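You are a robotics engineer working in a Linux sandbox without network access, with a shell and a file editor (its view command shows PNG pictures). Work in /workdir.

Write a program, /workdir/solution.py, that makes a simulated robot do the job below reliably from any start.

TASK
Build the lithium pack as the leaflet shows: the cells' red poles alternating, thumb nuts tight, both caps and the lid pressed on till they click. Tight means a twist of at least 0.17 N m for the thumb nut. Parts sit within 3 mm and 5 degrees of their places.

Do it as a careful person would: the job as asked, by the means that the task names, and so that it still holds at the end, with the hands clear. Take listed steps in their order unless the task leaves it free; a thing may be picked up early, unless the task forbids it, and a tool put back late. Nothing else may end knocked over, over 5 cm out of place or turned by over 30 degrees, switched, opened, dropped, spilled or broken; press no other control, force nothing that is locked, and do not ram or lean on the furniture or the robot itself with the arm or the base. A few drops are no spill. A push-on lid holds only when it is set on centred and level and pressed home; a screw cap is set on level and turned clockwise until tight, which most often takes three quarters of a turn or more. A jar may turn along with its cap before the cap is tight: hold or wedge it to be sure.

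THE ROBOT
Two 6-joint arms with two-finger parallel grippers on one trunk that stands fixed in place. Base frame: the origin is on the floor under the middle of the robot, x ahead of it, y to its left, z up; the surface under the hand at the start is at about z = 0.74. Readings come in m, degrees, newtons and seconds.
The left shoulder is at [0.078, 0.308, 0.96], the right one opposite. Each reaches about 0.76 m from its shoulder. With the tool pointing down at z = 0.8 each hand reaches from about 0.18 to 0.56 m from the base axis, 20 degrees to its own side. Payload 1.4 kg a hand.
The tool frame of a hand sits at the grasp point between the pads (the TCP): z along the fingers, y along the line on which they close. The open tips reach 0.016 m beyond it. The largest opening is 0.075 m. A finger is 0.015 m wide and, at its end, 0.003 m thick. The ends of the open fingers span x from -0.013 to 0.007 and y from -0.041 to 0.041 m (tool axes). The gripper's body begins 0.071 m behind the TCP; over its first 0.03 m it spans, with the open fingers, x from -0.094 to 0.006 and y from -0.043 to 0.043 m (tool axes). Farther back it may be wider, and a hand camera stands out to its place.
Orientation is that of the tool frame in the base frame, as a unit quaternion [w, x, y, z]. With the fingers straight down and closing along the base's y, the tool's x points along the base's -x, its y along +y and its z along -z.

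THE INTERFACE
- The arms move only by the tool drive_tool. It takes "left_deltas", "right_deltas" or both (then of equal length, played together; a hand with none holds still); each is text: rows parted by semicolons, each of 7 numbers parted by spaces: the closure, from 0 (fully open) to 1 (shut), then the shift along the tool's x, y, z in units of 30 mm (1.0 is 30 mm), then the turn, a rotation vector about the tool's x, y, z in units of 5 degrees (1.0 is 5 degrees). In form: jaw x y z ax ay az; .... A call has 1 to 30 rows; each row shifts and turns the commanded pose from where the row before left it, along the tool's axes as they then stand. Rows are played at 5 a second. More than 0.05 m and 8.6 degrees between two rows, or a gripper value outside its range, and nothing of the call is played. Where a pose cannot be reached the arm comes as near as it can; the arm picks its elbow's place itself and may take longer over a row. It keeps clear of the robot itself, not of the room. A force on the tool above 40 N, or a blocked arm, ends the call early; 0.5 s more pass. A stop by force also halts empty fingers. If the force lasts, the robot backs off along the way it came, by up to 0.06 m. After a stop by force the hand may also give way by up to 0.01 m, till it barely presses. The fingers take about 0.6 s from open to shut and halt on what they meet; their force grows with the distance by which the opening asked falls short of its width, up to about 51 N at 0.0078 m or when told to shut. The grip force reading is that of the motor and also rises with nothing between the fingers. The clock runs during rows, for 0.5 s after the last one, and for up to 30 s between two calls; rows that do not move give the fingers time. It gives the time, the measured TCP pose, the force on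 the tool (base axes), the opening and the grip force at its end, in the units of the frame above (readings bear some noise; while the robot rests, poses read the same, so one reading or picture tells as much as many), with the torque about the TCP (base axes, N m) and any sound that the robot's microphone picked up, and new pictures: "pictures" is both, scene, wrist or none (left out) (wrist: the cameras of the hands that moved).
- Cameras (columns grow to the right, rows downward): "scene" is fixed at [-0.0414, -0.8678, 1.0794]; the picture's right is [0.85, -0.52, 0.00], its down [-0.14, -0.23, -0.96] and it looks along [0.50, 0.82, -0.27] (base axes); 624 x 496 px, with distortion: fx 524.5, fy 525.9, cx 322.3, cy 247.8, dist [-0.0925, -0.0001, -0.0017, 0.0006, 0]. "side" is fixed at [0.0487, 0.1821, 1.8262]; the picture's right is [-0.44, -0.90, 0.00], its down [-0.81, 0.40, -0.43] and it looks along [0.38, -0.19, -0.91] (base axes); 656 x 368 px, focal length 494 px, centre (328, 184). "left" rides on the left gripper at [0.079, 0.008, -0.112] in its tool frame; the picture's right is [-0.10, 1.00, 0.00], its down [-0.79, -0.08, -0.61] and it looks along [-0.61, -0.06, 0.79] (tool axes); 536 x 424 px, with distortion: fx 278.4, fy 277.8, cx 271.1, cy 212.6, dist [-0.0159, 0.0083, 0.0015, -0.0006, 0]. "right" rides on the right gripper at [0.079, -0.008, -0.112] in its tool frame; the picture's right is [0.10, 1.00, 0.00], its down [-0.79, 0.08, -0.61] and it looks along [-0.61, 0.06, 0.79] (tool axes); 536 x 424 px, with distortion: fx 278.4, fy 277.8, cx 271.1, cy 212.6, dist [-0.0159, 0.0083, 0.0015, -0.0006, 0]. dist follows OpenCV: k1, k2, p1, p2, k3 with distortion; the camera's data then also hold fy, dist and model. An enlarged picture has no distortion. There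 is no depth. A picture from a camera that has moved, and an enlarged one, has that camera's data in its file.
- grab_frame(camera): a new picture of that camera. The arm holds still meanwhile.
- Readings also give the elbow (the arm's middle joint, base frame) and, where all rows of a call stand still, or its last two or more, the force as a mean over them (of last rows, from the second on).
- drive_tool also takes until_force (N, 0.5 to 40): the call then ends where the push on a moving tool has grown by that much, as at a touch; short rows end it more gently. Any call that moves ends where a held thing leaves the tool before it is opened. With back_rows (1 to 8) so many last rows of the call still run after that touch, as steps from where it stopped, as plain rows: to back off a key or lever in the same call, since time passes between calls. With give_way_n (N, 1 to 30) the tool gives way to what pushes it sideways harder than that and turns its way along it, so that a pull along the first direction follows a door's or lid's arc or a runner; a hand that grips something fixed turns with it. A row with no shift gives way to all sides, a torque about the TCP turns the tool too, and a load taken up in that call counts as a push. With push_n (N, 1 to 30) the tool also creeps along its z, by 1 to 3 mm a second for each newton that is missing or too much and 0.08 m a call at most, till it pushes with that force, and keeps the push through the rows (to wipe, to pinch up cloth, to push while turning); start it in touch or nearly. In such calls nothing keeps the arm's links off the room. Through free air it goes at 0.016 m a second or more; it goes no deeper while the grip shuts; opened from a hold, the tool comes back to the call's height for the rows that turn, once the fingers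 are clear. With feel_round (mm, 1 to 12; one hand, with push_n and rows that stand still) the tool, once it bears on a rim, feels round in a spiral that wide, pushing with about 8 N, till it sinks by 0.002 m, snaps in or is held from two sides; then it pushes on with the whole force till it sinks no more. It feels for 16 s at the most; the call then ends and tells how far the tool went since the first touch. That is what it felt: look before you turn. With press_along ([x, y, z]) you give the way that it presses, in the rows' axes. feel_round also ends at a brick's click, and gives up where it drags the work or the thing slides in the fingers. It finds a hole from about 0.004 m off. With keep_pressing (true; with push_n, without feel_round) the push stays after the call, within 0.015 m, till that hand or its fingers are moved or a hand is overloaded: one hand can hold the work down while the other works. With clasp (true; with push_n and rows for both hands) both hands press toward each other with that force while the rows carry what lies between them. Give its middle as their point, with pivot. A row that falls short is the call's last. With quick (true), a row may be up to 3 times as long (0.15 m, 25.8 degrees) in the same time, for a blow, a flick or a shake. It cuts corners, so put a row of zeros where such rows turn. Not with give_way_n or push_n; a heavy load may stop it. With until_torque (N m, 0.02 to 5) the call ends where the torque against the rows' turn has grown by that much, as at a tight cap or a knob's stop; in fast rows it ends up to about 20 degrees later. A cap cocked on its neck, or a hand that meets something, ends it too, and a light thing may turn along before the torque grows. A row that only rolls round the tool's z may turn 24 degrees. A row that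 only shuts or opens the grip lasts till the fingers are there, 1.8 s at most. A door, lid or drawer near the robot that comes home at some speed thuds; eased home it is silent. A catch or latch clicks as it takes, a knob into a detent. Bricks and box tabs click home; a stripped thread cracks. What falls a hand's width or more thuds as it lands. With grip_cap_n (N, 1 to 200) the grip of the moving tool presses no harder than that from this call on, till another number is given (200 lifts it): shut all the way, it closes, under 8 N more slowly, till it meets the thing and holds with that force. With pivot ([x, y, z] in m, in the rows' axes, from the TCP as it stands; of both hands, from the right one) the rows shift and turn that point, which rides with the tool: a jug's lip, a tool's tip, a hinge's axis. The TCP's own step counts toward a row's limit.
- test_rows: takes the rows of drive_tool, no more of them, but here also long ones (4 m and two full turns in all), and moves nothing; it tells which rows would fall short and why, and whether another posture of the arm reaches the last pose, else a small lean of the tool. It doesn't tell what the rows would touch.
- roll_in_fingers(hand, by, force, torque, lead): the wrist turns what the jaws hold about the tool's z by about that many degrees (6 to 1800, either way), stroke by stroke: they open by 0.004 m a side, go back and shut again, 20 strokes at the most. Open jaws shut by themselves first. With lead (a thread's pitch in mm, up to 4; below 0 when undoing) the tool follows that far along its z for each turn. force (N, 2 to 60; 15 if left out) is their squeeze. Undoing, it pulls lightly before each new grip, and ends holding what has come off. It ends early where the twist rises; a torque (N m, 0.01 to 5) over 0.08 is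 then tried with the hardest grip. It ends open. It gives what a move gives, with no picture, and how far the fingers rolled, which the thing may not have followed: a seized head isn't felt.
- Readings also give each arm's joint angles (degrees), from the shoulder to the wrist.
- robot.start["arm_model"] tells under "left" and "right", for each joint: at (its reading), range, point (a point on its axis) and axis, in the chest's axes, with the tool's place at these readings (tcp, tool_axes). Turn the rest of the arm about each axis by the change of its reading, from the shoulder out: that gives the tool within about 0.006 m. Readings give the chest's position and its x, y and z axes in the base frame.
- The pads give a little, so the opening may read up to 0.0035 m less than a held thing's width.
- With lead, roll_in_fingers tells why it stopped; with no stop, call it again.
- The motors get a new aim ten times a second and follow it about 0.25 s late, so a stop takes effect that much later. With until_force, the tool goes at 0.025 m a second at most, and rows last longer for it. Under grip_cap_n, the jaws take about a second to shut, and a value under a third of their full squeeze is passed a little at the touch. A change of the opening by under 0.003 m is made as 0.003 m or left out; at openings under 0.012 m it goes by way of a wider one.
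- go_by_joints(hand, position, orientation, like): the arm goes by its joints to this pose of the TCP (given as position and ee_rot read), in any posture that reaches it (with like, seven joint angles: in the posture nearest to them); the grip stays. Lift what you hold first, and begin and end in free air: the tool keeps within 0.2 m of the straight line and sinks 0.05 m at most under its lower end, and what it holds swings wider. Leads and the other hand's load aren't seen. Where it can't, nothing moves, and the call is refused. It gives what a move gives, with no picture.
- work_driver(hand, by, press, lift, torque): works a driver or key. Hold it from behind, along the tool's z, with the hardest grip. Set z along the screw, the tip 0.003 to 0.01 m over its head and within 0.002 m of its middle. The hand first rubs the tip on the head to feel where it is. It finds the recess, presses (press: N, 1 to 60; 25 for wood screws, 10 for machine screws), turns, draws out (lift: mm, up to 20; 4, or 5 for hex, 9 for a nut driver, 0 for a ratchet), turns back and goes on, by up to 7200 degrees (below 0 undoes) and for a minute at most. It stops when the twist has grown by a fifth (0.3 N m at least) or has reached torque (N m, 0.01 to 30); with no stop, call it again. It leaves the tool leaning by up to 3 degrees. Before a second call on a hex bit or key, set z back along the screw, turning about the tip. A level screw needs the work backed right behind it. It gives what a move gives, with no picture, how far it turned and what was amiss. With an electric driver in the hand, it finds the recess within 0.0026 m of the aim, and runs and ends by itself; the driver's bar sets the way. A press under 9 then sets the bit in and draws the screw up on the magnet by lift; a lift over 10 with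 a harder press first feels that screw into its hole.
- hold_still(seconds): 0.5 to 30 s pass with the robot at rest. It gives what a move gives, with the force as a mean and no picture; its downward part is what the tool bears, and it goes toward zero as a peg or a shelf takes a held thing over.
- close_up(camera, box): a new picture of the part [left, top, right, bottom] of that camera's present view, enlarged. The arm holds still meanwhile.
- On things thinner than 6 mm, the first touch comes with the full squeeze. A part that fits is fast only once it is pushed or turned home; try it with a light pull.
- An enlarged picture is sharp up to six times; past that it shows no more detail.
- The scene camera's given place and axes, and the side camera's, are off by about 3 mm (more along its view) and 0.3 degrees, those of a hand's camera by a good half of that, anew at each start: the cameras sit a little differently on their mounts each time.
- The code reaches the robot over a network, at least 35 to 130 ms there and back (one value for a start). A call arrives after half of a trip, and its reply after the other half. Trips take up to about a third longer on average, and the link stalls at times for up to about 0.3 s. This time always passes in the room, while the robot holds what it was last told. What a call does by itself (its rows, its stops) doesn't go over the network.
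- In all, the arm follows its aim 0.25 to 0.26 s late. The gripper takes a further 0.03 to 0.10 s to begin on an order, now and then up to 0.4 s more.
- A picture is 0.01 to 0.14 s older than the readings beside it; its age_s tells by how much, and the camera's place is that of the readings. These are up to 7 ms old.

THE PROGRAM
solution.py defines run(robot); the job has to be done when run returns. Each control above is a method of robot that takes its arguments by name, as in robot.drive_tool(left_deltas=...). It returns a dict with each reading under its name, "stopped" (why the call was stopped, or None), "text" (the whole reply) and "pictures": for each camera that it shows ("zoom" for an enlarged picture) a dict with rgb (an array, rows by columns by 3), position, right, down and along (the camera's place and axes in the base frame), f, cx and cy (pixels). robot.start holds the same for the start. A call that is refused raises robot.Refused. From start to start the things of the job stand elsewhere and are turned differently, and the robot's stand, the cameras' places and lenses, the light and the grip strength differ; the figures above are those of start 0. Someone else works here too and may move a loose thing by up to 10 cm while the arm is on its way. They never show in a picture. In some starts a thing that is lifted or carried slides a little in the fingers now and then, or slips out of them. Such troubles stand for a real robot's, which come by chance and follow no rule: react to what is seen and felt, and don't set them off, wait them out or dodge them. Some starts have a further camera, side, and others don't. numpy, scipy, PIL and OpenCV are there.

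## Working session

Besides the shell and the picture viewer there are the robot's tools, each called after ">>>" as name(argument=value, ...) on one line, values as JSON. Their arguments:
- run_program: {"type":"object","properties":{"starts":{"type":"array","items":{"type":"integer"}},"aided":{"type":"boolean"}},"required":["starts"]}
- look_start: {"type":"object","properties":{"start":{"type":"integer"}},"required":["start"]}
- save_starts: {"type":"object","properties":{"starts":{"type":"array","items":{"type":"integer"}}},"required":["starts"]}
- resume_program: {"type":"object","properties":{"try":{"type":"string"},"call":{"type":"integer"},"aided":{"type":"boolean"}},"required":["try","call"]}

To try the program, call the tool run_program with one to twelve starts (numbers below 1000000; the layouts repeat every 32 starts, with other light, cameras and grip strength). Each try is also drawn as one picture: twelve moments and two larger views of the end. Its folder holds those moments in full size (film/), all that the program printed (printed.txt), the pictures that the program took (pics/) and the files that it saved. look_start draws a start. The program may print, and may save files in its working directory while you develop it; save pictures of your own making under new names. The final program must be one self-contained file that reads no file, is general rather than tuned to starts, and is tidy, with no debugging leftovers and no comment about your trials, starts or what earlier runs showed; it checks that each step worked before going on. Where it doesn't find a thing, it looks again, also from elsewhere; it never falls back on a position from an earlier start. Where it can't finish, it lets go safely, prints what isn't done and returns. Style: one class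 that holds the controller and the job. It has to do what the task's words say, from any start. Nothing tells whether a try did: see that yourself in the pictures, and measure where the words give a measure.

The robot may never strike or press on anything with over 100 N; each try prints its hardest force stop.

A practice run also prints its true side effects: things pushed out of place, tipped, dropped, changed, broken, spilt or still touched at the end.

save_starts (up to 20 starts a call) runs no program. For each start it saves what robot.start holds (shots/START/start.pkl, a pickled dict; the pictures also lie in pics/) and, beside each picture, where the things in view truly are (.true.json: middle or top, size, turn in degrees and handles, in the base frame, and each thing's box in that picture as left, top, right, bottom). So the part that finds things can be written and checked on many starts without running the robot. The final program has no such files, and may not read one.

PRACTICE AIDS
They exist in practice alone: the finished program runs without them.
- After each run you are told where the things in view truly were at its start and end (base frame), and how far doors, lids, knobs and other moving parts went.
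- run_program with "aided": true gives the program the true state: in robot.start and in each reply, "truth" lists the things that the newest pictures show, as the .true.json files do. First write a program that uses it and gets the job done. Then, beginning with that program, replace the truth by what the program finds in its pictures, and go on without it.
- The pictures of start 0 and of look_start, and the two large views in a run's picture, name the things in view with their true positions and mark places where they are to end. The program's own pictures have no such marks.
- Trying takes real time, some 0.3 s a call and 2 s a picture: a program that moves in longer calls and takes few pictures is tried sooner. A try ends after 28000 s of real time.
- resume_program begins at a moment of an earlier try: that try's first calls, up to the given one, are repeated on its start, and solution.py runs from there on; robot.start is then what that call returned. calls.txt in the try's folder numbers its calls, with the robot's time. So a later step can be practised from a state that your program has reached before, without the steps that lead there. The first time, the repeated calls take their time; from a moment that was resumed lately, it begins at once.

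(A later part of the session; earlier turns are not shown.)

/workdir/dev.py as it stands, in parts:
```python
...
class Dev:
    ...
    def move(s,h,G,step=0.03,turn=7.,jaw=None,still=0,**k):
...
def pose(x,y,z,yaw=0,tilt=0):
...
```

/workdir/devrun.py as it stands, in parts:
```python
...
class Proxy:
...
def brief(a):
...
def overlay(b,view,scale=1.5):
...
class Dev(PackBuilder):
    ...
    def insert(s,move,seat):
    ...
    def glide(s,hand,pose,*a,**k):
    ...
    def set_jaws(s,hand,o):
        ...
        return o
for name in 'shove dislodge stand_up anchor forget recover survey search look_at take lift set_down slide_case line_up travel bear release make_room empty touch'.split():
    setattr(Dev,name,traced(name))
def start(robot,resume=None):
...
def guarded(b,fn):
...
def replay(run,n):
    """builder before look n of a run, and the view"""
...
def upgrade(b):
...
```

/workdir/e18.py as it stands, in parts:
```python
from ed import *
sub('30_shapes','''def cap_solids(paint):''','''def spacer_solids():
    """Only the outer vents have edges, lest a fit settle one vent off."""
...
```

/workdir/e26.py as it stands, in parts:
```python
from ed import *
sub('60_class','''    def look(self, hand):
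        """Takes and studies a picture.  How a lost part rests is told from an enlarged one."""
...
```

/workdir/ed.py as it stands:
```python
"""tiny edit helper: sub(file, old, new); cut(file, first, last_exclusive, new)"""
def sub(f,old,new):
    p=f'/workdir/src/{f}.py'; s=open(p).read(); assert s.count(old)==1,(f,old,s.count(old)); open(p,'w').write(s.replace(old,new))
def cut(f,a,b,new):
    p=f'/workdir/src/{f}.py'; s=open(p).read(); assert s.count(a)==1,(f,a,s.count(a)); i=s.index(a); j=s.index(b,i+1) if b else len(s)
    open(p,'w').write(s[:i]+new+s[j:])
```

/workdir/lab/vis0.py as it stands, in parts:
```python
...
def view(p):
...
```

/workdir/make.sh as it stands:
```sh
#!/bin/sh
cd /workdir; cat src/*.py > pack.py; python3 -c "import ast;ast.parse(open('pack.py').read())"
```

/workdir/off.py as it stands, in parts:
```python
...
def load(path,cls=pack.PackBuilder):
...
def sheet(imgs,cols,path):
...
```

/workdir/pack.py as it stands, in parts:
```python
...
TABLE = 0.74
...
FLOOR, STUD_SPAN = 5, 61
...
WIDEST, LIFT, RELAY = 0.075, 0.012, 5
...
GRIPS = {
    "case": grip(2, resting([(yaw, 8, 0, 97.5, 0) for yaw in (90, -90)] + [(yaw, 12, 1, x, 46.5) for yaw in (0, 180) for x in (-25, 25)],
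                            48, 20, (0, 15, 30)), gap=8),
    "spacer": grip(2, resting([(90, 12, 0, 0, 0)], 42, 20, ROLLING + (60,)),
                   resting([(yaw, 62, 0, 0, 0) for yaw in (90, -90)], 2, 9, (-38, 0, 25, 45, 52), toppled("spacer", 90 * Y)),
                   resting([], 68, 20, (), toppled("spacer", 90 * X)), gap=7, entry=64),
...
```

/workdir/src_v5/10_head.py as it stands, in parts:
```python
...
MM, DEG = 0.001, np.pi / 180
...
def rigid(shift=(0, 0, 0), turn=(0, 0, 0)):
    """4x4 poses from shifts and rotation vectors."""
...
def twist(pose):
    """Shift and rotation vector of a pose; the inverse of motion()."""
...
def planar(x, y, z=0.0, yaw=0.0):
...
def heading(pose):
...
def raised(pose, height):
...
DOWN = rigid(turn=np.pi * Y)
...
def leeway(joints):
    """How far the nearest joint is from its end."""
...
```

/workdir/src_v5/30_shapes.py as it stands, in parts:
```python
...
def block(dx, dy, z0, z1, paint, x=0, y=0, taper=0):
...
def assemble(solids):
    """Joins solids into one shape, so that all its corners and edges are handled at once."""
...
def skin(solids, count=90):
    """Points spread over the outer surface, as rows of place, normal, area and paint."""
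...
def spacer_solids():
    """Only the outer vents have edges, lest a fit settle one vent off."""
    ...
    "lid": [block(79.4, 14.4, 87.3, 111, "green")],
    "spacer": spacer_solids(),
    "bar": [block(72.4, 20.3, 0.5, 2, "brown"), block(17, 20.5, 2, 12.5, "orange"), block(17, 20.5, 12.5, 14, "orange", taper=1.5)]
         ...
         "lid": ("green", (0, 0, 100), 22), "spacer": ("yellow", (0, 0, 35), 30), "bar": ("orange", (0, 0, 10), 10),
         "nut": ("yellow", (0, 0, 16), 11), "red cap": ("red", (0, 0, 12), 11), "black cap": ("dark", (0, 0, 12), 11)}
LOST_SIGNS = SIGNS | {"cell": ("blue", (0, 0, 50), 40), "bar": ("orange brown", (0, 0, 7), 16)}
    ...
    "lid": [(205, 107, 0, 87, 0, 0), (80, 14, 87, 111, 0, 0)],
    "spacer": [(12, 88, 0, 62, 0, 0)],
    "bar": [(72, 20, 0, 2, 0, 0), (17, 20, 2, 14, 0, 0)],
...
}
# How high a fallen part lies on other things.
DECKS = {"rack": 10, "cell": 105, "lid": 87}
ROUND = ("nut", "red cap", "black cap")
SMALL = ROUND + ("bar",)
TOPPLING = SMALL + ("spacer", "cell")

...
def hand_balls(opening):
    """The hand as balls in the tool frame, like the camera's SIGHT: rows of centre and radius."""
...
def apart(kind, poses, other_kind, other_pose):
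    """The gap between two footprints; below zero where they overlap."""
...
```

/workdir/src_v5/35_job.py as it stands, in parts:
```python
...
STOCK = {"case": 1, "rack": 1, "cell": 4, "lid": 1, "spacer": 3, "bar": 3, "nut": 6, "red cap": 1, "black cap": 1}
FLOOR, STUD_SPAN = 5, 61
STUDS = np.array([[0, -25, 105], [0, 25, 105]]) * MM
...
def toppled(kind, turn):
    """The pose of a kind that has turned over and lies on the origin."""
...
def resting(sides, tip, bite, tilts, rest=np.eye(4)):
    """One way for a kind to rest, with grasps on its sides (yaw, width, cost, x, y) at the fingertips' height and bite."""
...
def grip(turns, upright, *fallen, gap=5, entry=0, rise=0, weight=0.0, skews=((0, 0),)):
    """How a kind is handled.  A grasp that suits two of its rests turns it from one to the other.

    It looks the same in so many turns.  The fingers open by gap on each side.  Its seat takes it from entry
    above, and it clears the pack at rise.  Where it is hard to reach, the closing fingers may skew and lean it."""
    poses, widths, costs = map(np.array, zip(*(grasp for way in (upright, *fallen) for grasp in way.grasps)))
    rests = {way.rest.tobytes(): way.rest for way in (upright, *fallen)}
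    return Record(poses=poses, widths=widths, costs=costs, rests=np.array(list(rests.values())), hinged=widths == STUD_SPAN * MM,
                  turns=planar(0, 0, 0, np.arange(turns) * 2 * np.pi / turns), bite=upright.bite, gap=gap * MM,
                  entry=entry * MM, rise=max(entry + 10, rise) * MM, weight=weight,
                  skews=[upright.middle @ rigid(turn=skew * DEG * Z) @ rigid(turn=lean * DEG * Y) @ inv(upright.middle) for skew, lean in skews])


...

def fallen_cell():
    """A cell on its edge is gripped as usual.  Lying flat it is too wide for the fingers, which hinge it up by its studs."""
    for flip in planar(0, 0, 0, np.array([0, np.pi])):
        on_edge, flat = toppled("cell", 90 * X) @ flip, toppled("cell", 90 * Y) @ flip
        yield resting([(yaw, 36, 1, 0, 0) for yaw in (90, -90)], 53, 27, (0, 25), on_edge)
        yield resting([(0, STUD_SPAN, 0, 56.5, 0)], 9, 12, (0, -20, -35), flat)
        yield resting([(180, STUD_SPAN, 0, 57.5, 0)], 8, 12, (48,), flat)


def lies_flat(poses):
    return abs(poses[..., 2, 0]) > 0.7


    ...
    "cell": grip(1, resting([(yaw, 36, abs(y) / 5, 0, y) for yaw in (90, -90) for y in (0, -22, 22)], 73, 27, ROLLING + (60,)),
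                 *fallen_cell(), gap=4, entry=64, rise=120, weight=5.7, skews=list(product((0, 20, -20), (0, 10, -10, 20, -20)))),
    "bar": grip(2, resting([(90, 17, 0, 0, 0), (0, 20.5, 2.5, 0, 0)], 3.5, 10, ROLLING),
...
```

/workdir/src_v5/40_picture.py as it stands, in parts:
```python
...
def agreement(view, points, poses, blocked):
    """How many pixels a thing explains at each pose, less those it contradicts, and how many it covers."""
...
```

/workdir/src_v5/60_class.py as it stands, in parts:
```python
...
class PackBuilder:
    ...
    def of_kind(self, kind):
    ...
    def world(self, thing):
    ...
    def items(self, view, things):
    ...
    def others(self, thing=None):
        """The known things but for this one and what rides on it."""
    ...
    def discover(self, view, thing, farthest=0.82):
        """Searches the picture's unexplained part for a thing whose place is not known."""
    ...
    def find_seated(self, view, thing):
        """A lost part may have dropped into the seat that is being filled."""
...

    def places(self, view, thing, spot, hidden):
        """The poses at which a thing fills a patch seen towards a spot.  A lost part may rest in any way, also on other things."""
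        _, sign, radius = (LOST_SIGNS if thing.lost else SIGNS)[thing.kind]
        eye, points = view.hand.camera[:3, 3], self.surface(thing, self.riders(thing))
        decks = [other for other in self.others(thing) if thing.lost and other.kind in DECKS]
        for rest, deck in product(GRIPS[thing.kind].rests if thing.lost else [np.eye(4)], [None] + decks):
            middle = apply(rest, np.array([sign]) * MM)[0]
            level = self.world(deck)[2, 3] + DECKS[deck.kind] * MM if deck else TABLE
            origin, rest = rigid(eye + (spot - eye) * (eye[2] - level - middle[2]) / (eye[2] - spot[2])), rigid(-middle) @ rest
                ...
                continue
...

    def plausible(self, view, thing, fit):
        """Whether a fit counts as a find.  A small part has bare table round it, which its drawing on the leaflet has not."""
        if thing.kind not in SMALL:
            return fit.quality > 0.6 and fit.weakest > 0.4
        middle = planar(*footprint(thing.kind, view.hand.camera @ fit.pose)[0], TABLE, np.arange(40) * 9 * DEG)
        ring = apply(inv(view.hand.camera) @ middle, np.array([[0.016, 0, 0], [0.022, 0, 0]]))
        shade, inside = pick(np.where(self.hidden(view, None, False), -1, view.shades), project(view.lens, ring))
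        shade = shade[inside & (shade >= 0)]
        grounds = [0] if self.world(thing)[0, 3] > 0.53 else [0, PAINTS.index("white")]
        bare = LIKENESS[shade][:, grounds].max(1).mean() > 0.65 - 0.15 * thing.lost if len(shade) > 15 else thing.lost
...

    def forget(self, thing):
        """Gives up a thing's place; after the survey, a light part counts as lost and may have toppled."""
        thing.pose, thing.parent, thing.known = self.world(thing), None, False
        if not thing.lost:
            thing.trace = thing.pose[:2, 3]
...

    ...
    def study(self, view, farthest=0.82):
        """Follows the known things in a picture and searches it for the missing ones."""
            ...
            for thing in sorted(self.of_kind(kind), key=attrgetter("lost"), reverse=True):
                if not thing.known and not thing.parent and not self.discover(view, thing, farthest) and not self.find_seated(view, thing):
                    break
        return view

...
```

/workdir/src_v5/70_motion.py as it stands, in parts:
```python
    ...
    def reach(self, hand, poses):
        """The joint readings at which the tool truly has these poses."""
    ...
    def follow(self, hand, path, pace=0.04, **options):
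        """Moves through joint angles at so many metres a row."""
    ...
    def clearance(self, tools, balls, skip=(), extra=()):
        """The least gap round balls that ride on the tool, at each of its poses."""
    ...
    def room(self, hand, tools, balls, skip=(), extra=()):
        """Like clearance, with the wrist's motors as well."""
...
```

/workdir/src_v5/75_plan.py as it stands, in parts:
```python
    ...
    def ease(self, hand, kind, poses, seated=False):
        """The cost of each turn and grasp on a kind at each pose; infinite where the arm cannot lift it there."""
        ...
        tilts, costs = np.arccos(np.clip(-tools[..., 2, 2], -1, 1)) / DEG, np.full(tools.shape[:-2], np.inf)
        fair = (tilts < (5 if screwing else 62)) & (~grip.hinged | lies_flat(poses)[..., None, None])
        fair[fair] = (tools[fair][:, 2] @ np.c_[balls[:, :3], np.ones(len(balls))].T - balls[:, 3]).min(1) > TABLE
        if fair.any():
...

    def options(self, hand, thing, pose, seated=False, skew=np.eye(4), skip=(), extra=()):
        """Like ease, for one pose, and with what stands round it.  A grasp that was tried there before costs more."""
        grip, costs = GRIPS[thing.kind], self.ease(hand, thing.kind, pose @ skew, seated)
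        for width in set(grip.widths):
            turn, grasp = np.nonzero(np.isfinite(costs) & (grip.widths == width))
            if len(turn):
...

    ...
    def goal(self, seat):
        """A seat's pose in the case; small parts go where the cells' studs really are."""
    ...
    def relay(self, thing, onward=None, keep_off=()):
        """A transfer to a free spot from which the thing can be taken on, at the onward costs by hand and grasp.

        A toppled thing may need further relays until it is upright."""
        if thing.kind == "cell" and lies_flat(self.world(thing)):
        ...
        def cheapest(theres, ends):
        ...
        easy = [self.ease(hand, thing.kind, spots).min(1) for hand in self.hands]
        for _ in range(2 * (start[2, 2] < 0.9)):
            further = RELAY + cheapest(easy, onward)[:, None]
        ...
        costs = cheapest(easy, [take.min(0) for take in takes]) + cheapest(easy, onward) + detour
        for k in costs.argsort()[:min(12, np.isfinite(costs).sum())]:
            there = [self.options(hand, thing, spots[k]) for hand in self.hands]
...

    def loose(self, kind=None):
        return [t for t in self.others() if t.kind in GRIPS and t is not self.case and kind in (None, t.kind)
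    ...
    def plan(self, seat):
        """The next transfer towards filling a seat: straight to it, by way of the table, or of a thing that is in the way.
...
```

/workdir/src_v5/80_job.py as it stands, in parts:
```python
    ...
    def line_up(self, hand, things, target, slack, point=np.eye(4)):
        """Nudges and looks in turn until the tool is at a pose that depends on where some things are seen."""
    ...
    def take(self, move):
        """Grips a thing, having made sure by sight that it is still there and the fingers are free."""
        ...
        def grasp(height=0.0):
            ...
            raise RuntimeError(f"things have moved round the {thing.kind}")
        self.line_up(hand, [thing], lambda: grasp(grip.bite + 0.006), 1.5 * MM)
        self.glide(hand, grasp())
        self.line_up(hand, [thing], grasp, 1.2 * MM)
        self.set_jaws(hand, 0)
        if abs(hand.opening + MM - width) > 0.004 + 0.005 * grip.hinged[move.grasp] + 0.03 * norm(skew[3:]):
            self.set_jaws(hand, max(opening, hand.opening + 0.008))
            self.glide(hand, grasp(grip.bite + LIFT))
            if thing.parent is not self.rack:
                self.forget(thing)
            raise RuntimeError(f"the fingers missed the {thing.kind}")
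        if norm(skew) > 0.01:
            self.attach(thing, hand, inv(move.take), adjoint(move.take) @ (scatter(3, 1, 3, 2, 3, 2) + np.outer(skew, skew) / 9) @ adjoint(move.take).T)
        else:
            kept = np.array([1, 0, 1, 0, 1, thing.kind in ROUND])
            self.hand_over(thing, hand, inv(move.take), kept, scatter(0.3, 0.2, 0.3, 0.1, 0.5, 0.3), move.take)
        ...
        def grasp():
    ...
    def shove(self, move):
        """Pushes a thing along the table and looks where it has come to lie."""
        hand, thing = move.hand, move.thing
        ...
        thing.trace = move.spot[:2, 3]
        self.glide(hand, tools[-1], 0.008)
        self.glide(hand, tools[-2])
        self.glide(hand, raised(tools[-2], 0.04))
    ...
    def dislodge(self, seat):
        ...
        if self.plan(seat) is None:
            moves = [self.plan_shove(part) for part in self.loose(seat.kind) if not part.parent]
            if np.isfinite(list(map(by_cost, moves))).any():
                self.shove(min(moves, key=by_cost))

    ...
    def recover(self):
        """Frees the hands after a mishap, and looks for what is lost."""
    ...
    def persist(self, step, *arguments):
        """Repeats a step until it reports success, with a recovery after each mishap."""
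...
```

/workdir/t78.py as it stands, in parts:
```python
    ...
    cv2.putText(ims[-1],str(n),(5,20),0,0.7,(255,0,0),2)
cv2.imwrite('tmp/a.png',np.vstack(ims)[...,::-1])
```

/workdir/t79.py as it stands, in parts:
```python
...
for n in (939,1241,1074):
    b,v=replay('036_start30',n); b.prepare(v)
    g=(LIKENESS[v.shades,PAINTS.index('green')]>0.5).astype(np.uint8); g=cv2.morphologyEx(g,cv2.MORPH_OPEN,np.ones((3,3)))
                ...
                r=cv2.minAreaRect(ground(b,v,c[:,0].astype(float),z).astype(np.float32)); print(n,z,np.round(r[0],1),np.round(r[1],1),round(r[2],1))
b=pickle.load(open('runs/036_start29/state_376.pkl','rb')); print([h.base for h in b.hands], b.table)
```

```bash
cd /workdir; cat > e27.py <<'EOF'
from ed import *
# stud grasp
sub('35_job','FLOOR, STUD_SPAN = 5, 61','FLOOR, STUD_SPAN, COLLAR_SPAN = 5, 56, 61')
sub('35_job','hinged=widths == STUD_SPAN * MM,\n','hinged=widths == COLLAR_SPAN * MM,\n                  hanging=widths == STUD_SPAN * MM,\n')
cut('35_job','def fallen_cell():','def lies_flat','''def awkward_cell():
    """A far cell that faces the arm is lifted by its studs.  Lying flat, it is too wide for the fingers, which hinge it up by them."""
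    yield resting([(yaw, STUD_SPAN, 5, 0, 0) for yaw in (0, 180)], 105.5, 12, (40, 52, 60))
    for flip in planar(0, 0, 0, np.array([0, np.pi])):
        on_edge, flat = toppled("cell", 90 * X) @ flip, toppled("cell", 90 * Y) @ flip
        yield resting([(yaw, 36, 1, 0, 0) for yaw in (90, -90)], 53, 27, (0, 25), on_edge)
        yield resting([(0, COLLAR_SPAN, 0, 56.5, 0)], 9, 12, (0, -20, -35), flat)
        yield resting([(180, COLLAR_SPAN, 0, 57.5, 0)], 8, 12, (48,), flat)


''')
sub('35_job','*fallen_cell()','*awkward_cell()')
sub('75_plan','& (~grip.hinged | lies_flat(poses)[..., None, None])','& (grip.hinged == (kind == "cell") & lies_flat(poses)[..., None, None])')
sub('75_plan','''        for width in set(grip.widths):
            turn, grasp''','''        costs[:, grip.hanging & (seated or twist(skew).any())] = np.inf
        for width in set(grip.widths):
            turn, grasp''')
# tipped lid
sub('30_shapes','''    "spacer": spacer_solids(),''','''    "tipped lid": [block(79.4, 23.7, 46.3, 60.7, "green", 0, 99), block(191, 17.6, 107, 107.4, "green", 0, 11.5)],
    "spacer": spacer_solids(),''')
sub('30_shapes','''"black cap": ("dark", (0, 0, 12), 11)}''','''"black cap": ("dark", (0, 0, 12), 11),
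         "tipped lid": ("green", (0, 99, 54), 22)}''')
sub('30_shapes','''    "spacer": [(12, 88, 0, 62, 0, 0)],''','''    "tipped lid": [(205, 87, 0, 107, 0, 43.5), (80, 24, 46, 61, 0, 99)],
    "spacer": [(12, 88, 0, 62, 0, 0)],''')
sub('30_shapes','''# How high a fallen part lies on other things.
DECKS = {"rack": 10, "cell": 105, "lid": 87}''','''# How high a fallen part lies on other things; on the case it is the lid.
DECKS = {"rack": 10, "cell": 105, "lid": 87, "case": 66}''')
sub('30_shapes','SMALL + ("spacer", "cell")','SMALL + ("spacer", "cell", "lid")')
sub('60_class','if thing.lost and other.kind in DECKS]','if thing.lost and other.kind in DECKS and (other is self.case) == (thing.kind == "lid")]')
sub('60_class','''    def places(self''','''    def find_tipped(self, view, thing):
        """A lost lid may lie on its side, with its label up."""
        if thing.lost and thing.kind == "lid":
            thing.kind, thing.lost = "tipped lid", False
            if not self.discover(view, thing):
                thing.kind, thing.lost = "lid", True
        return thing.known

    def places(self''')
sub('60_class','''        """Whether a fit counts as a find.  A small part has bare table round it, which its drawing on the leaflet has not."""
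''','''        """Whether a fit counts as a find.

        The lid's handle is shorter than its label.  A small part has bare table round it, unlike its drawing on the leaflet."""
        if thing.kind == "lid":
            merit, covered, _ = agreement(view, self.skins["lid"], fit.pose @ planar(np.array([-0.07, 0.07]), 0), view.blocked)
            if (merit > 0.25 * covered + 20).any():
                return False
''')
sub('60_class','''        thing.pose, thing.parent, thing.known = self.world(thing), None, False
''','''        thing.pose, thing.parent, thing.known, thing.kind = self.world(thing), None, False, thing.kind.removeprefix("tipped ")
''')
sub('60_class','''                if not thing.known and not thing.parent and not self.discover(view, thing, farthest) and not self.find_seated(view, thing):
                    break''','''                if not (thing.known or thing.parent or self.find_tipped(view, thing) or self.discover(view, thing, farthest)
                        or self.find_seated(view, thing)):
                    break''')
sub('75_plan','''    def loose(self''','''    def plan_roll(self, lid):
        """A stroke of the shut fingertips on a tipped lid's upper wall, which rolls it back onto its rim."""
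        spot, balls, moves = lid.pose @ planar(0, -0.0535), hand_balls(0), []
        if spot[0, 3] < self.table[0, 0] + 0.02 or any(apart("lid", spot, t.kind, t.pose) < -0.02 for t in self.others(lid) if not t.parent):
            return Record(cost=np.inf)
        poses = lid.pose @ rigid(turn=np.outer(np.r_[0, 0:57:7, 56, 56] * DEG, X))
        pressed = np.outer(np.r_[-8, [14] * 9, -55, -65] * MM, Z)
        for hand, along, yaw, tilt in product(self.hands, (0, -0.05, 0.05), np.arange(12) * 30 * DEG, (0, 0.35, 0.7)):
            tips = poses @ rigid((along, 0.018, 0.107) - pressed)
            tools = rigid(tips[:, :3, 3], yaw * Z) @ rigid(turn=-tilt * Y) @ DOWN @ rigid(-0.016 * Z)
            beside = lid.pose @ rigid(np.maximum(pressed, 0)) @ inv(poses) @ tools
            if (leeway(self.reach(hand, tools)).min() > 5 * DEG and self.room(hand, tools, balls, [lid]).min() > 5 * MM
                    and self.clearance(beside, balls[balls[:, 2] < -0.02]).min() > 0):
                moves.append(Record(cost=3 * tilt + 20 * abs(along) + self.dice.uniform(), hand=hand, thing=lid, spot=spot,
                                    tools=inv(lid.pose) @ tools))
        return min(moves, key=by_cost, default=Record(cost=np.inf))

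    def loose(self''')
sub('80_job','''        self.glide(hand, tools[-1], 0.008)
''','''        self.follow(hand, self.reach(hand, tools), 0.008)
''')
sub('80_job','''"""Pushes a thing along the table and looks where it has come to lie."""''','''"""Pushes a thing with the shut fingertips and looks where it has come to lie."""''')
sub('80_job','''if not part.parent]
            if np.isfinite''','''if not part.parent]
            moves += [self.plan_roll(lid) for lid in self.of_kind("tipped lid")]
            if np.isfinite''')
cut('80_job','''        self.line_up(hand, [thing], lambda: grasp(grip.bite + 0.006), 1.5 * MM)''','''        if norm(skew) > 0.01:''','''        self.line_up(hand, [thing], lambda: grasp(grip.bite + 0.006), 1.5 * MM)
        try:
            self.glide(hand, grasp())
            self.line_up(hand, [thing], grasp, 1.2 * MM)
            self.set_jaws(hand, 0)
            if abs(hand.opening + MM - width) > 0.004 + 0.005 * grip.hinged[move.grasp] + 0.03 * norm(skew[3:]):
                raise RuntimeError(f"the fingers missed the {thing.kind}")
        except RuntimeError:
            self.set_jaws(hand, max(opening, hand.opening + 0.008 * (hand.jaw == 1)))
            self.glide(hand, grasp(grip.bite + LIFT))
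            if thing.parent is not self.rack:
                self.forget(thing)
            raise
''')
EOF
python3 e27.py && ./make.sh; grep -n "def rigid" -A8 src/10_head.py; grep -n "def planar" -A6 src/10_head.py; cat > t80.py <<'EOF'
from off import *
from devrun import *
from devrun import overlay
np.set_printoptions(precision=3)
b=upgrade(pickle.load(open('runs/036_start29/state_376.pkl','rb')))
seat=[s for s in b.seats if not s.done][0]
m=b.plan(seat); print(m and brief(m))
ims=[]
for n in (939,942,964,975,1074,1241,1258,1322):
    b,v=replay('036_start30',n); lid=b.things[6]; b.forget(lid); t0=time.process_time(); b.study(v)
    print(n,lid.kind,lid.known,lid.pose[:3,3],heading(lid.pose)/DEG,time.process_time()-t0)
    if lid.kind!='lid':
        t0=time.process_time(); m=b.plan_roll(lid); print('   ',brief(m),time.process_time()-t0)
    ims.append(overlay(b,v,1)[:300])
sheet(ims,2,'tmp/a.png')
EOF
python3 t80.py
```

```text
24:def rigid(shift=(0, 0, 0), turn=(0, 0, 0)):
25-    """4x4 poses from shifts and rotation vectors."""
26-    shift, turn = np.broadcast_arrays(np.asarray(shift, float), np.asarray(turn, float))
27-    pose = np.zeros(shift.shape[:-1] + (4, 4))
28-    pose[..., :3, :3] = Rotation.from_rotvec(turn.reshape(-1, 3).copy()).as_matrix().reshape(shift.shape + (3,))
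29-    pose[..., :3, 3], pose[..., 3, 3] = shift, 1
30-    return pose
31-
32-
52:def planar(x, y, z=0.0, yaw=0.0):
53-    return rigid(np.stack(np.broadcast_arrays(x, y, z), -1), np.multiply.outer(yaw, Z))
54-
55-
56-def heading(pose):
57-    return np.arctan2(pose[..., 1, 0], pose[..., 0, 0])
58-
None
939 lid False [ 0.49  -0.401  0.841] 3.41645329070345 0.399966045
942 lid False [ 0.544 -0.473  0.74 ] -13.441808781481475 0.19325538500000006
964 lid False [ 0.542 -0.473  0.74 ] -13.04710127252721 0.20867446000000012
975 lid False [ 0.497 -0.463  0.74 ] -13.085110095011943 0.2256573369999999
1074 tipped lid True [ 0.485 -0.449  0.74 ] 166.57035324633736 0.07388580900000008
    [right lid 6 cost 0.1] 0.296847144
1241 tipped lid True [ 0.486 -0.451  0.74 ] 167.4351052314266 0.07485887799999968
    [right lid 6 cost 0.1] 0.30549054500000006
1258 lid False [ 0.512 -0.468  0.74 ] -12.634983638224451 0.24322480299999993
1322 lid False [ 0.437 -0.458  0.74 ] -11.13162807718035 0.357639029
```

```bash
cd /workdir; python3 - <<'EOF'
from ed import *
sub('75_plan','(grip.hinged == (kind == "cell") & lies_flat(poses)[..., None, None])','(grip.hinged == (lies_flat(poses) & (kind == "cell"))[..., None, None])')
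EOF
./make.sh; cat > t81.py <<'EOF'
from off import *
from devrun import *
np.set_printoptions(precision=3)
b=upgrade(pickle.load(open('runs/036_start29/state_376.pkl','rb')))
c=b.things[5]; print(c.known,c.pose[:3,3],heading(c.pose)/DEG,[h.base for h in b.hands],b.table)
g=GRIPS['cell']; h=b.hands[1]
k=np.flatnonzero(g.hanging)
print(b.ease(h,'cell',c.pose)[0,k],b.options(h,c,c.pose)[0,k])
print(b.reach(h,c.pose@g.poses[k])/DEG)
print(b.reach(h,raised(c.pose@g.poses[k],0.039))/DEG)
print([(t.name,t.pose[:3,3]) for t in b.others() if not t.parent])
EOF
python3 t81.py
```

```text
True [ 0.724 -0.088  0.74 ] -176.04666899069966 [array([0.06, 0.3 , 0.96]), array([ 0.06, -0.3 ,  0.96])] [[ 0.356 -0.512]
 [ 0.726  0.396]]
[  inf   inf   inf   inf   inf 9.149] [  inf   inf   inf   inf   inf 9.149]
[[ 16.409  81.711 -76.362  32.036   9.161 172.37 ]
 [ 15.913  84.283 -76.353  41.713  10.54  174.603]
 [ 15.643  86.179 -76.348  48.017  11.203 176.161]
 [ 19.664  77.755 -76.428 -43.564  -9.037 -10.683]
 [ 20.549  69.707 -55.009 -68.915 -12.088  -8.987]
 [ 21.116  61.557 -33.037 -90.79  -13.934  -7.407]]
[[ 16.391  78.969 -76.36   34.786   9.15  172.384]
 [ 15.896  81.644 -76.352  44.359  10.527 174.613]
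 [ 15.627  83.595 -76.348  50.606  11.189 176.169]
 [ 19.637  73.891 -76.425 -39.692  -9.02  -10.662]
 [ 20.519  72.572 -69.634 -57.161 -12.066  -8.968]
 [ 21.085  58.983 -37.12  -84.139 -13.908  -7.39 ]]
[('case 0', array([0.413, 0.175, 0.74 ])), ('rack 1', array([0.707, 0.293, 0.739])), ('cell 5', array([ 0.724, -0.088,  0.74 ])), ('lid 6', array([ 0.753, -0.411,  0.74 ])), ('bar 10', array([ 0.416, -0.053,  0.74 ])), ('bar 11', array([ 0.481, -0.156,  0.74 ])), ('bar 12', array([ 0.515, -0.438,  0.74 ])), ('nut 13', array([ 0.369, -0.11 ,  0.74 ])), ('nut 14', array([ 0.466, -0.247,  0.74 ])), ('nut 15', array([ 0.39 , -0.406,  0.74 ])), ('nut 16', array([ 0.525, -0.254,  0.74 ])), ('nut 17', array([ 0.541, -0.349,  0.74 ])), ('nut 18', array([ 0.605, -0.144,  0.74 ])), ('red cap 19', array([ 0.414, -0.32 ,  0.74 ])), ('black cap 20', array([ 0.459, -0.51 ,  0.74 ]))]
```

View /workdir/tmp/a.png

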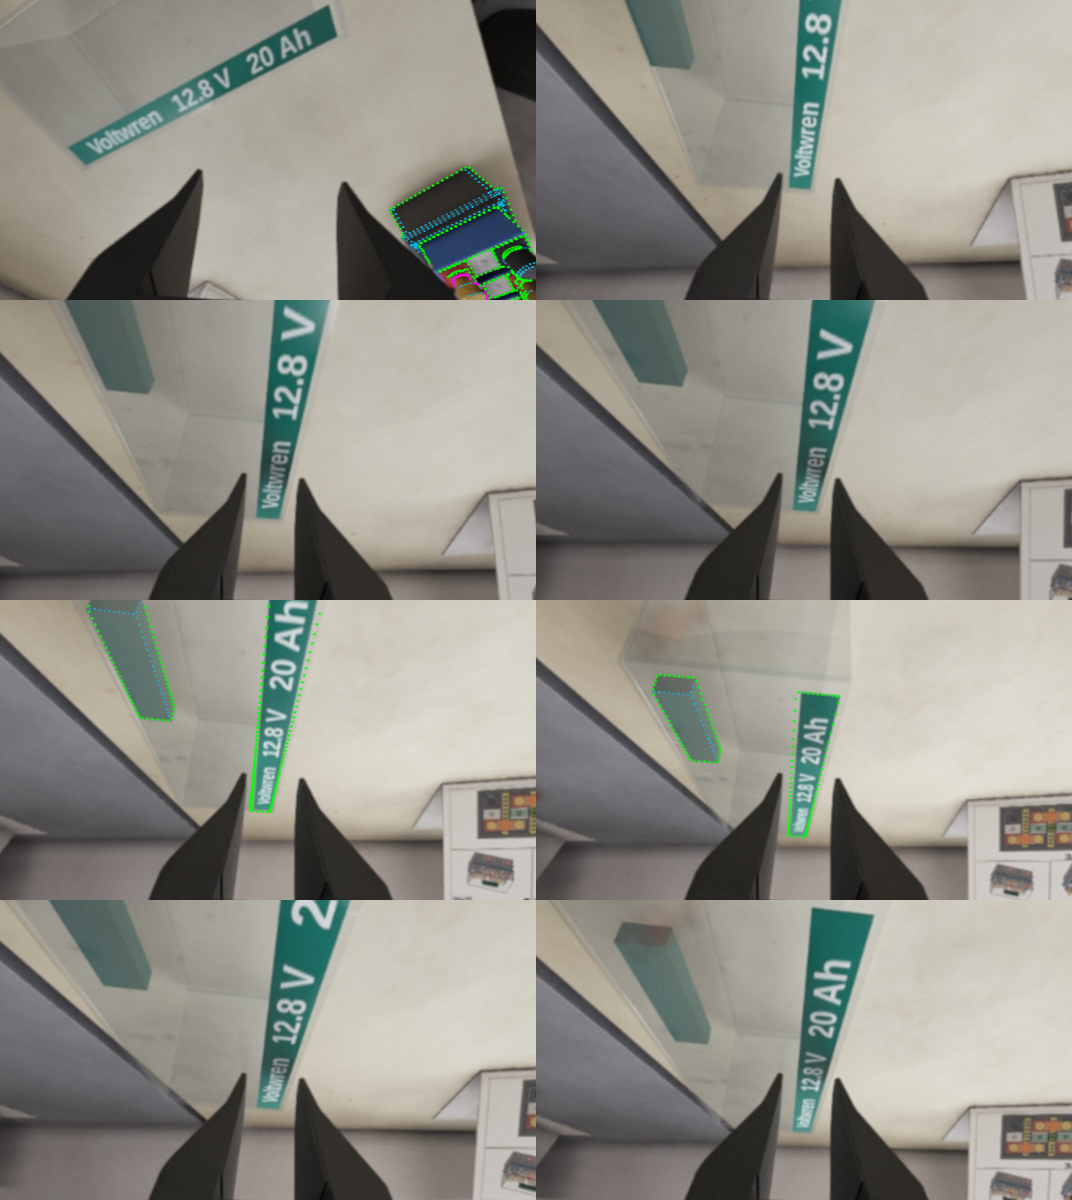

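```bash
cd /workdir; cat > t81.py <<'EOF'
from off import *
from devrun import *
np.set_printoptions(precision=3)
b=upgrade(pickle.load(open('runs/036_start29/state_376.pkl','rb')))
c=b.things[5]; seat=[s for s in b.seats if not s.done][0]
puts=[b.options(h,c,b.case.pose@b.goal(seat),True) for h in b.hands]; print([p.min() for p in puts], seat.name)
takes,skew=b.takes(c); print([t.min() for t in takes],skew)
print(twist(np.eye(4)), twist(GRIPS['cell'].skews[0]))
print(brief(b.relay(c,puts)) if np.isfinite(b.relay(c,puts).cost) else 'inf', b.relay(c).cost)
EOF
python3 t81.py
cat > t82.py <<'EOF'
from off import *
from devrun import *
np.set_printoptions(precision=2)
def ground(v,px,z):
    ray=np.c_[(px-v.lens[2:])/v.lens[:2],np.ones(len(px))]@v.hand.camera[:3,:3].T; e=v.hand.camera[:3,3]
    return (e+ray*((TABLE+z*MM-e[2])/ray[:,2:]))[:,:2]/MM
b,v=replay('036_start30',939); lid=b.things[6]; b.forget(lid); b.study(v)
big=cv2.resize(v.rgb,None,fx=4,fy=4,interpolation=cv2.INTER_CUBIC)
m=(big[...,0]<(np.median(v.rgb[130:140,75:80,0])*0+ (55+175)/2)).astype(np.uint8); m[800:]=0; m[:,1420:]=0
m=cv2.morphologyEx(m,cv2.MORPH_CLOSE,np.ones((9,9)))
c=max(cv2.findContours(m,cv2.RETR_EXTERNAL,cv2.CHAIN_APPROX_NONE)[0],key=cv2.contourArea)
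print(cv2.minAreaRect(ground(v,(c[:,0]+0.5)/4-0.5,107.3).astype(np.float32)), v.rgb[150,85],v.rgb[170,100],v.rgb[120,80])
for w in (15,16,17):
  for y in (10,11.5,13):
    s=[block(79.4, 23.7, 46.3, 60.7, "green", 0, 99), block(190, w, 107, 107.4, "green", 0, y)]
    out=[]
    for n in (1074,1241,1322):
        b,v=replay('036_start30',n); b.shapes['tipped lid']=assemble(s); b.skins['tipped lid']=skin(s); lid=b.things[6]; b.forget(lid)
        qs=[]; op=b.plausible
        b.plausible=lambda view,t,fit:(qs.append((round(fit.quality,2),round(fit.weakest,2))) if t.kind=='tipped lid' else 0,op(view,t,fit))[1]
        b.study(v); out.append(max(qs,default=None))
    print(w,y,out)
EOF
python3 t82.py
```

```text
[np.float64(2.299750516236662), np.float64(inf)] cell at (75, 0)
[np.float64(inf), np.float64(9.148990514436274)] [[1. 0. 0. 0.]
 [0. 1. 0. 0.]
 [0. 0. 1. 0.]
 [0. 0. 0. 1.]]
[0. 0. 0. 0. 0. 0.] [0. 0. 0. 0. 0. 0.]
inf 25.139071096376334
((494.0753173828125, -461.61962890625), (16.377981185913086, 188.85977172851562), 76.94699096679688) [ 46. 107. 100.] [168. 163. 150.] [145. 144. 136.]
15 10 [(np.float64(0.97), np.float64(0.97)), (np.float64(0.99), np.float64(0.99)), (np.float64(0.73), np.float64(0.46))]
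15 11.5 [(np.float64(0.99), np.float64(0.91)), (np.float64(0.99), np.float64(0.92)), (np.float64(0.97), np.float64(0.91))]
15 13 [(np.float64(0.84), np.float64(0.55)), (np.float64(0.93), np.float64(0.86)), (np.float64(0.95), np.float64(0.84))]
16 10 [(np.float64(1.0), np.float64(1.0)), (np.float64(1.0), np.float64(1.0)), (np.float64(0.72), np.float64(0.67))]
16 11.5 [(np.float64(0.99), np.float64(0.91)), (np.float64(0.99), np.float64(0.92)), (np.float64(0.78), np.float64(0.74))]
16 13 [(np.float64(0.74), np.float64(0.3)), (np.float64(0.85), np.float64(0.8)), (np.float64(0.74), np.float64(0.65))]
17 10 [(np.float64(0.79), np.float64(0.77)), (np.float64(0.81), np.float64(0.76)), (np.float64(0.74), np.float64(0.68))]
17 11.5 [(np.float64(0.69), np.float64(0.68)), (np.float64(0.83), np.float64(0.76)), (np.float64(0.77), np.float64(0.74))]
17 13 [(np.float64(0.43), np.float64(0.29)), (np.float64(0.72), np.float64(0.65)), (np.float64(0.67), np.float64(0.55))]
```

```bash
cd /workdir; python3 - <<'EOF'
from ed import *
sub('30_shapes','block(191, 17.6, 107, 107.4, "green", 0, 11.5)','block(189, 15.6, 107, 107.4, "green", 0, 11)')
cut('75_plan','''        for _ in range(2 * (start[2, 2] < 0.9)):''','''        for k in costs.argsort()[:min(12''','''        fetching = cheapest(easy, [take.min(0) for take in takes])
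        for _ in range(2):
            if start[2, 2] < 0.9 or np.isinf(fetching + cheapest(easy, onward)).all():
                further = RELAY + cheapest(easy, onward)[:, None]
                onward = [np.minimum(end, (there + further).min(0)) for there, end in zip(easy, onward)]
        detour, moves = RELAY + 8 * norm(spots[:, :3, 3] - start[:3, 3], axis=1), []
        costs = fetching + cheapest(easy, onward) + detour
''')
sub('75_plan','A toppled thing may need further relays until it is upright.','A thing that is toppled or far off may need further relays.')
EOF
./make.sh; cat > t83.py <<'EOF'
from off import *
from devrun import *
np.set_printoptions(precision=3)
b=upgrade(pickle.load(open('runs/036_start29/state_376.pkl','rb')))
c=b.things[5]; seat=[s for s in b.seats if not s.done][0]
t0=time.process_time(); print(brief(b.plan(seat)),time.process_time()-t0)
h=b.hands[1]
for t in b.things: t.known=False
for kind in ('cell','spacer','bar','nut','red cap','lid'):
    t=b.of_kind(kind)[0]; t.parent=None
    print(kind)
    for r in (0.56,0.6,0.63,0.66,0.68,0.70,0.72,0.74,0.76):
        row=''
        for yaw in range(0,91,7):
            t.pose=planar(h.base[0]+r,h.base[1],TABLE+0.008*(kind=='spacer'),yaw*DEG)
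            costs,skew=b.takes(t); m=np.min(costs)
            row+='  . ' if np.isinf(m) else '%3.0f%s'%(m,'s' if twist(skew).any() else 'h' if GRIPS[kind].hanging[costs[1].min(0).argmin()] else ' ')
        print('  ',r,row)
EOF
python3 t83.py; python3 - <<'EOF'
import json,glob,numpy as np,collections
far=collections.defaultdict(list)
for f in glob.glob('/workdir/shots/*/pics/000_scene.true.json'):
    for t in json.load(open(f))['things']:
        x,y=t['centre'][:2]; far[t['name']].append(min(np.hypot(x-0.06,y-s) for s in(-0.3,0.3)))
for k,v in far.items(): print(k,len(v),np.round(sorted(v)[-6:],3))
EOF
```

```text
[right cell 5 tilt 60 g71 cost 45.4 skew [0. 0. 0.] spot [0.502, -0.053]] 0.7357903539999999
cell
   0.56   7h  7h  7h  2   2   2   2   1   1   1   1   1   1 
   0.6   7h  7h  7h  7h  5   3   3   2   2   2   2   2   2 
   0.63   8h  8h  8h  8h  8h  6   4   3   3   2   2   2   2 
   0.66   8h  8h  8h  8h  9h  9h 10h  4   4   3   3   3   3 
   0.68   9h  9h  9h  9h  9h 11h  4s 10   5   4   4   4   4 
   0.7   9h  9h  9h 10h 10s  6s  5s  5s 10   8   5   4   4 
   0.72  12h 13h  .   .  10s 12s  9s  9s  9s  8s  9   9   8 
   0.74   .   .   .   .   .   .  11s  9s 11s 12s 11s 11s 12 
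   0.76   .   .   .   .   .   .   .   .   .   .   .   .   . 
spacer
   0.56   .   .   .   2   1   1   1   1   1   1   1   1   1 
   0.6   .   .   .   .   4   3   2   2   2   2   2   2   2 
   0.63   .   .   .   .   .   5   3   3   2   2   2   2   2 
   0.66   .   .   .   .   .   .   6   4   3   3   3   3   3 
   0.68   .   .   .   .   .   .   .   7   4   4   3   3   3 
   0.7   .   .   .   .   .   .   .   .   .   5   4   4   4 
   0.72   .   .   .   .   .   .   .   .   .   .   .   6   5 
   0.74   .   .   .   .   .   .   .   .   .   .   .   .   . 
   0.76   .   .   .   .   .   .   .   .   .   .   .   .   . 
bar
   0.56   3   3   4   1   2   1   1   1   1   1   1   1   1 
   0.6   4   4   4   4   4   3   2   2   2   2   2   1   1 
   0.63   5   5   5   5   5   5   4   3   3   2   2   2   2 
   0.66   5   5   5   6   6   7   9   5   4   4   3   3   3 
   0.68   7   7   7   7   7   7s  5s  4s  8   5   4   4   4 
   0.7   7   8   9   7s  8s  9s  .   .   6s  5s  8   6   5 
   0.72   .   .   .   .   .   .   .   .   .   .   .   .   . 
   0.74   .   .   .   .   .   .   .   .   .   .   .   .   . 
   0.76   .   .   .   .   .   .   .   .   .   .   .   .   . 
nut
   0.56   1   1   1   1   1   1   1   1   1   0   1   1   1 
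   0.6   1   1   1   1   1   1   1   1   1   1   1   1   1 
   0.63   2   2   2   2   2   2   2   2   2   2   2   2   2 
   0.66   2   2   2   2   2   2   2   2   2   2   2   2   2 
   0.68   3   3   3   3   3   3   3   3   3   3   3   3   3 
   0.7   4   4   4   4   4   4   4   4   4   4   4   4   4 
   0.72  10   .  10   .  10   .  10   .   .  10   .  10   . 
   0.74   .   .   .   .   .   .   .   .   .   .   .   .   . 
   0.76   .   .   .   .   .   .   .   .   .   .   .   .   . 
red cap
   0.56   1   1   1   1   1   1   1   1   1   0   1   1   1 
   0.6   1   1   1   1   1   1   1   1   1   1   1   1   1 
   0.63   2   2   2   2   2   2   2   2   2   2   2   2   2 
   0.66   2   2   2   2   2   2   2   2   2   2   2   2   2 
   0.68   3   3   3   3   3   3   3   3   3   3   3   3   3 
   0.7   4   4   4   4   4   4   4   4   4   4   4   4   4 
   0.72  11   .  11   .  11   .   .   .   .   .   .  11   . 
   0.74   .   .   .   .   .   .   .   .   .   .   .   .   . 
   0.76   .   .   .   .   .   .   .   .   .   .   .   .   . 
lid
   0.56   1   1   1   1   1   1   1   2   2   3   5   2s  3s
   0.6   2   2   2   2   2   2   3   3   4   7   3s  4s  3s
   0.63   2   2   2   3   3   3   3   4   8   3s  4s  3s  4s
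   0.66   3   3   3   3   3   4   4   3s  4s  5s  4s  4s  4s
   0.68   3   3   4   4   4   5   4s  4s  5s  4s  5s  4s  5s
   0.7   4   4   4   5   7   4s  5s  8s  5s  7s  4s  7s  . 
   0.72   6   7   7s  6s  7s  6s  7s  6s  7s  .   .   .   . 
   0.74   .   .   .   .   .   .   .   .   .   .   .   .   . 
   0.76   .   .   .   .   .   .   .   .   .   .   .   .   . 
cell case 16 [0.51  0.52  0.525 0.541 0.543 0.566]
lithium cell 64 [0.497 0.514 0.531 0.532 0.592 0.62 ]
air spacer 48 [0.578 0.58  0.609 0.631 0.634 0.641]
bus bar 48 [0.475 0.486 0.547 0.568 0.587 0.651]
thumb nut 80 [0.557 0.57  0.585 0.591 0.621 0.664]
```

```bash
cd /workdir; sed -i "s/for name in 'shove dislodge/for name in 'plan_roll shove dislodge/" devrun.py; cat > solution.py <<'EOF'
import sys; sys.path.insert(0,'/workdir')
import devrun, pickle
def run(robot):
    if robot.start['time']<1000:
        b=devrun.start(robot,'/workdir/runs/036_start29/state_376.pkl')
        devrun.guarded(b,lambda:b.persist(b.fill,b.seats[6]))
    else:
        b,_=devrun.replay('036_start30',939); b.robot=devrun.Proxy(robot,939); b.things[6].lost=True
        def go():
            b.recover(); b.persist(b.fill,b.seats[-1]); b.persist(b.clear_hands)
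        devrun.guarded(b,go)
EOF
```

```text
(no output)
```

>>> resume_program(try="036_start29", call=376)

```text
start 29: the program ran to its end; ended at 663 s after 90 calls; force stops 0; side effects: none; picture: runs/037_start29/film.png
truly, at the start (base frame, m): cell case middle [0.576, 0.052, 0.774], turned -105.0 degrees; lithium cell middle [0.723, -0.089, 0.798], turned -176.0 degrees; lithium cell middle [0.479, 0.29, 0.798], turned 21.0 degrees; lithium cell middle [0.506, 0.395, 0.798], turned 28.0 degrees; lithium cell middle [0.393, 0.227, 0.798], turned -144.0 degrees; air spacer middle [0.702, 0.347, 0.779], turned -85.0 degrees; air spacer middle [0.706, 0.292, 0.779], turned -85.0 degrees; air spacer middle [0.711, 0.237, 0.779], turned -85.0 degrees; bus bar middle [0.416, -0.054, 0.747], turned -110.0 degrees; bus bar middle [0.514, -0.438, 0.747], turned 160.0 degrees; bus bar middle [0.481, -0.157, 0.747], turned -141.0 degrees; thumb nut middle [0.466, -0.247, 0.752], turned 37.0 degrees; thumb nut middle [0.395, 0.126, 0.752], turned 134.0 degrees; thumb nut middle [0.525, -0.254, 0.752], turned 5.0 degrees; thumb nut middle [0.541, -0.35, 0.752], turned 174.0 degrees; thumb nut middle [0.605, -0.145, 0.752], turned -57.0 degrees
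truly, at the end (base frame, m): cell case middle [0.414, 0.174, 0.774], turned -90.0 degrees; lithium cell middle [0.413, 0.099, 0.803], turned 90.0 degrees; lithium cell middle [0.414, 0.198, 0.803], turned 90.0 degrees; lithium cell middle [0.413, 0.248, 0.803], turned -90.0 degrees; lithium cell middle [0.414, 0.149, 0.803], turned -90.0 degrees; air spacer middle [0.414, 0.174, 0.776], turned 90.0 degrees; air spacer middle [0.413, 0.124, 0.776], turned 90.0 degrees; air spacer middle [0.414, 0.224, 0.776], turned 90.0 degrees; bus bar middle [0.416, -0.054, 0.747], turned -110.0 degrees; bus bar middle [0.514, -0.438, 0.747], turned 160.0 degrees; bus bar middle [0.481, -0.157, 0.747], turned -141.0 degrees; thumb nut middle [0.466, -0.247, 0.752], turned 37.0 degrees; thumb nut middle [0.369, -0.111, 0.752], turned 46.0 degrees; thumb nut middle [0.525, -0.254, 0.752], turned 5.0 degrees; thumb nut middle [0.541, -0.35, 0.752], turned 174.0 degrees; thumb nut middle [0.605, -0.145, 0.752], turned -57.0 degrees
```

>>> resume_program(try="036_start30", call=939)

```text
start 30: the program ran to its end; ended at 1600 s after 84 calls; force stops 0; side effects: none; picture: runs/038_start30/film.png
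truly, at the start (base frame, m): cell case middle [0.534, -0.104, 0.774], turned -87.0 degrees; lithium cell middle [0.361, -0.025, 0.798], turned 140.0 degrees; lithium cell middle [0.352, 0.126, 0.798], turned 163.0 degrees; lithium cell middle [0.623, 0.362, 0.798], turned -149.0 degrees; lithium cell middle [0.398, 0.286, 0.798], turned 19.0 degrees; air spacer middle [0.536, 0.194, 0.779], turned -95.0 degrees; air spacer middle [0.532, 0.14, 0.779], turned -95.0 degrees; air spacer middle [0.527, 0.085, 0.779], turned -95.0 degrees; bus bar middle [0.438, -0.491, 0.747], turned -131.0 degrees; bus bar middle [0.404, -0.176, 0.747], turned -137.0 degrees; bus bar middle [0.465, -0.589, 0.747], turned 86.0 degrees; thumb nut middle [0.437, 0.036, 0.752], turned -57.0 degrees; thumb nut middle [0.363, -0.415, 0.752], turned -144.0 degrees; thumb nut middle [0.65, -0.022, 0.752], turned 65.0 degrees; thumb nut middle [0.436, -0.348, 0.752], turned 17.0 degrees; thumb nut middle [0.539, -0.254, 0.752], turned -110.0 degrees
truly, at the end (base frame, m): cell case middle [0.385, -0.105, 0.774], turned -88.0 degrees; lithium cell middle [0.386, -0.131, 0.803], turned -87.0 degrees; lithium cell middle [0.382, -0.031, 0.803], turned -88.0 degrees; lithium cell middle [0.388, -0.18, 0.803], turned 93.0 degrees; lithium cell middle [0.384, -0.081, 0.803], turned 92.0 degrees; air spacer middle [0.383, -0.056, 0.776], turned -88.0 degrees; air spacer middle [0.387, -0.156, 0.776], turned -88.0 degrees; air spacer middle [0.385, -0.105, 0.776], turned -88.0 degrees; bus bar middle [0.407, -0.055, 0.857], turned -87.0 degrees; bus bar middle [0.36, -0.107, 0.857], turned 92.0 degrees; bus bar middle [0.411, -0.154, 0.857], turned 93.0 degrees; thumb nut middle [0.359,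 -0.082, 0.864], turned -158.0 degrees; thumb nut middle [0.409, -0.079, 0.864], turned 0.0 degrees; thumb nut middle [0.413, -0.179, 0.864], turned -122.0 degrees; thumb nut middle [0.407, -0.029, 0.864], turned 159.0 degrees; thumb nut middle [0.361, -0.131, 0.864], turned -133.0 degrees
```

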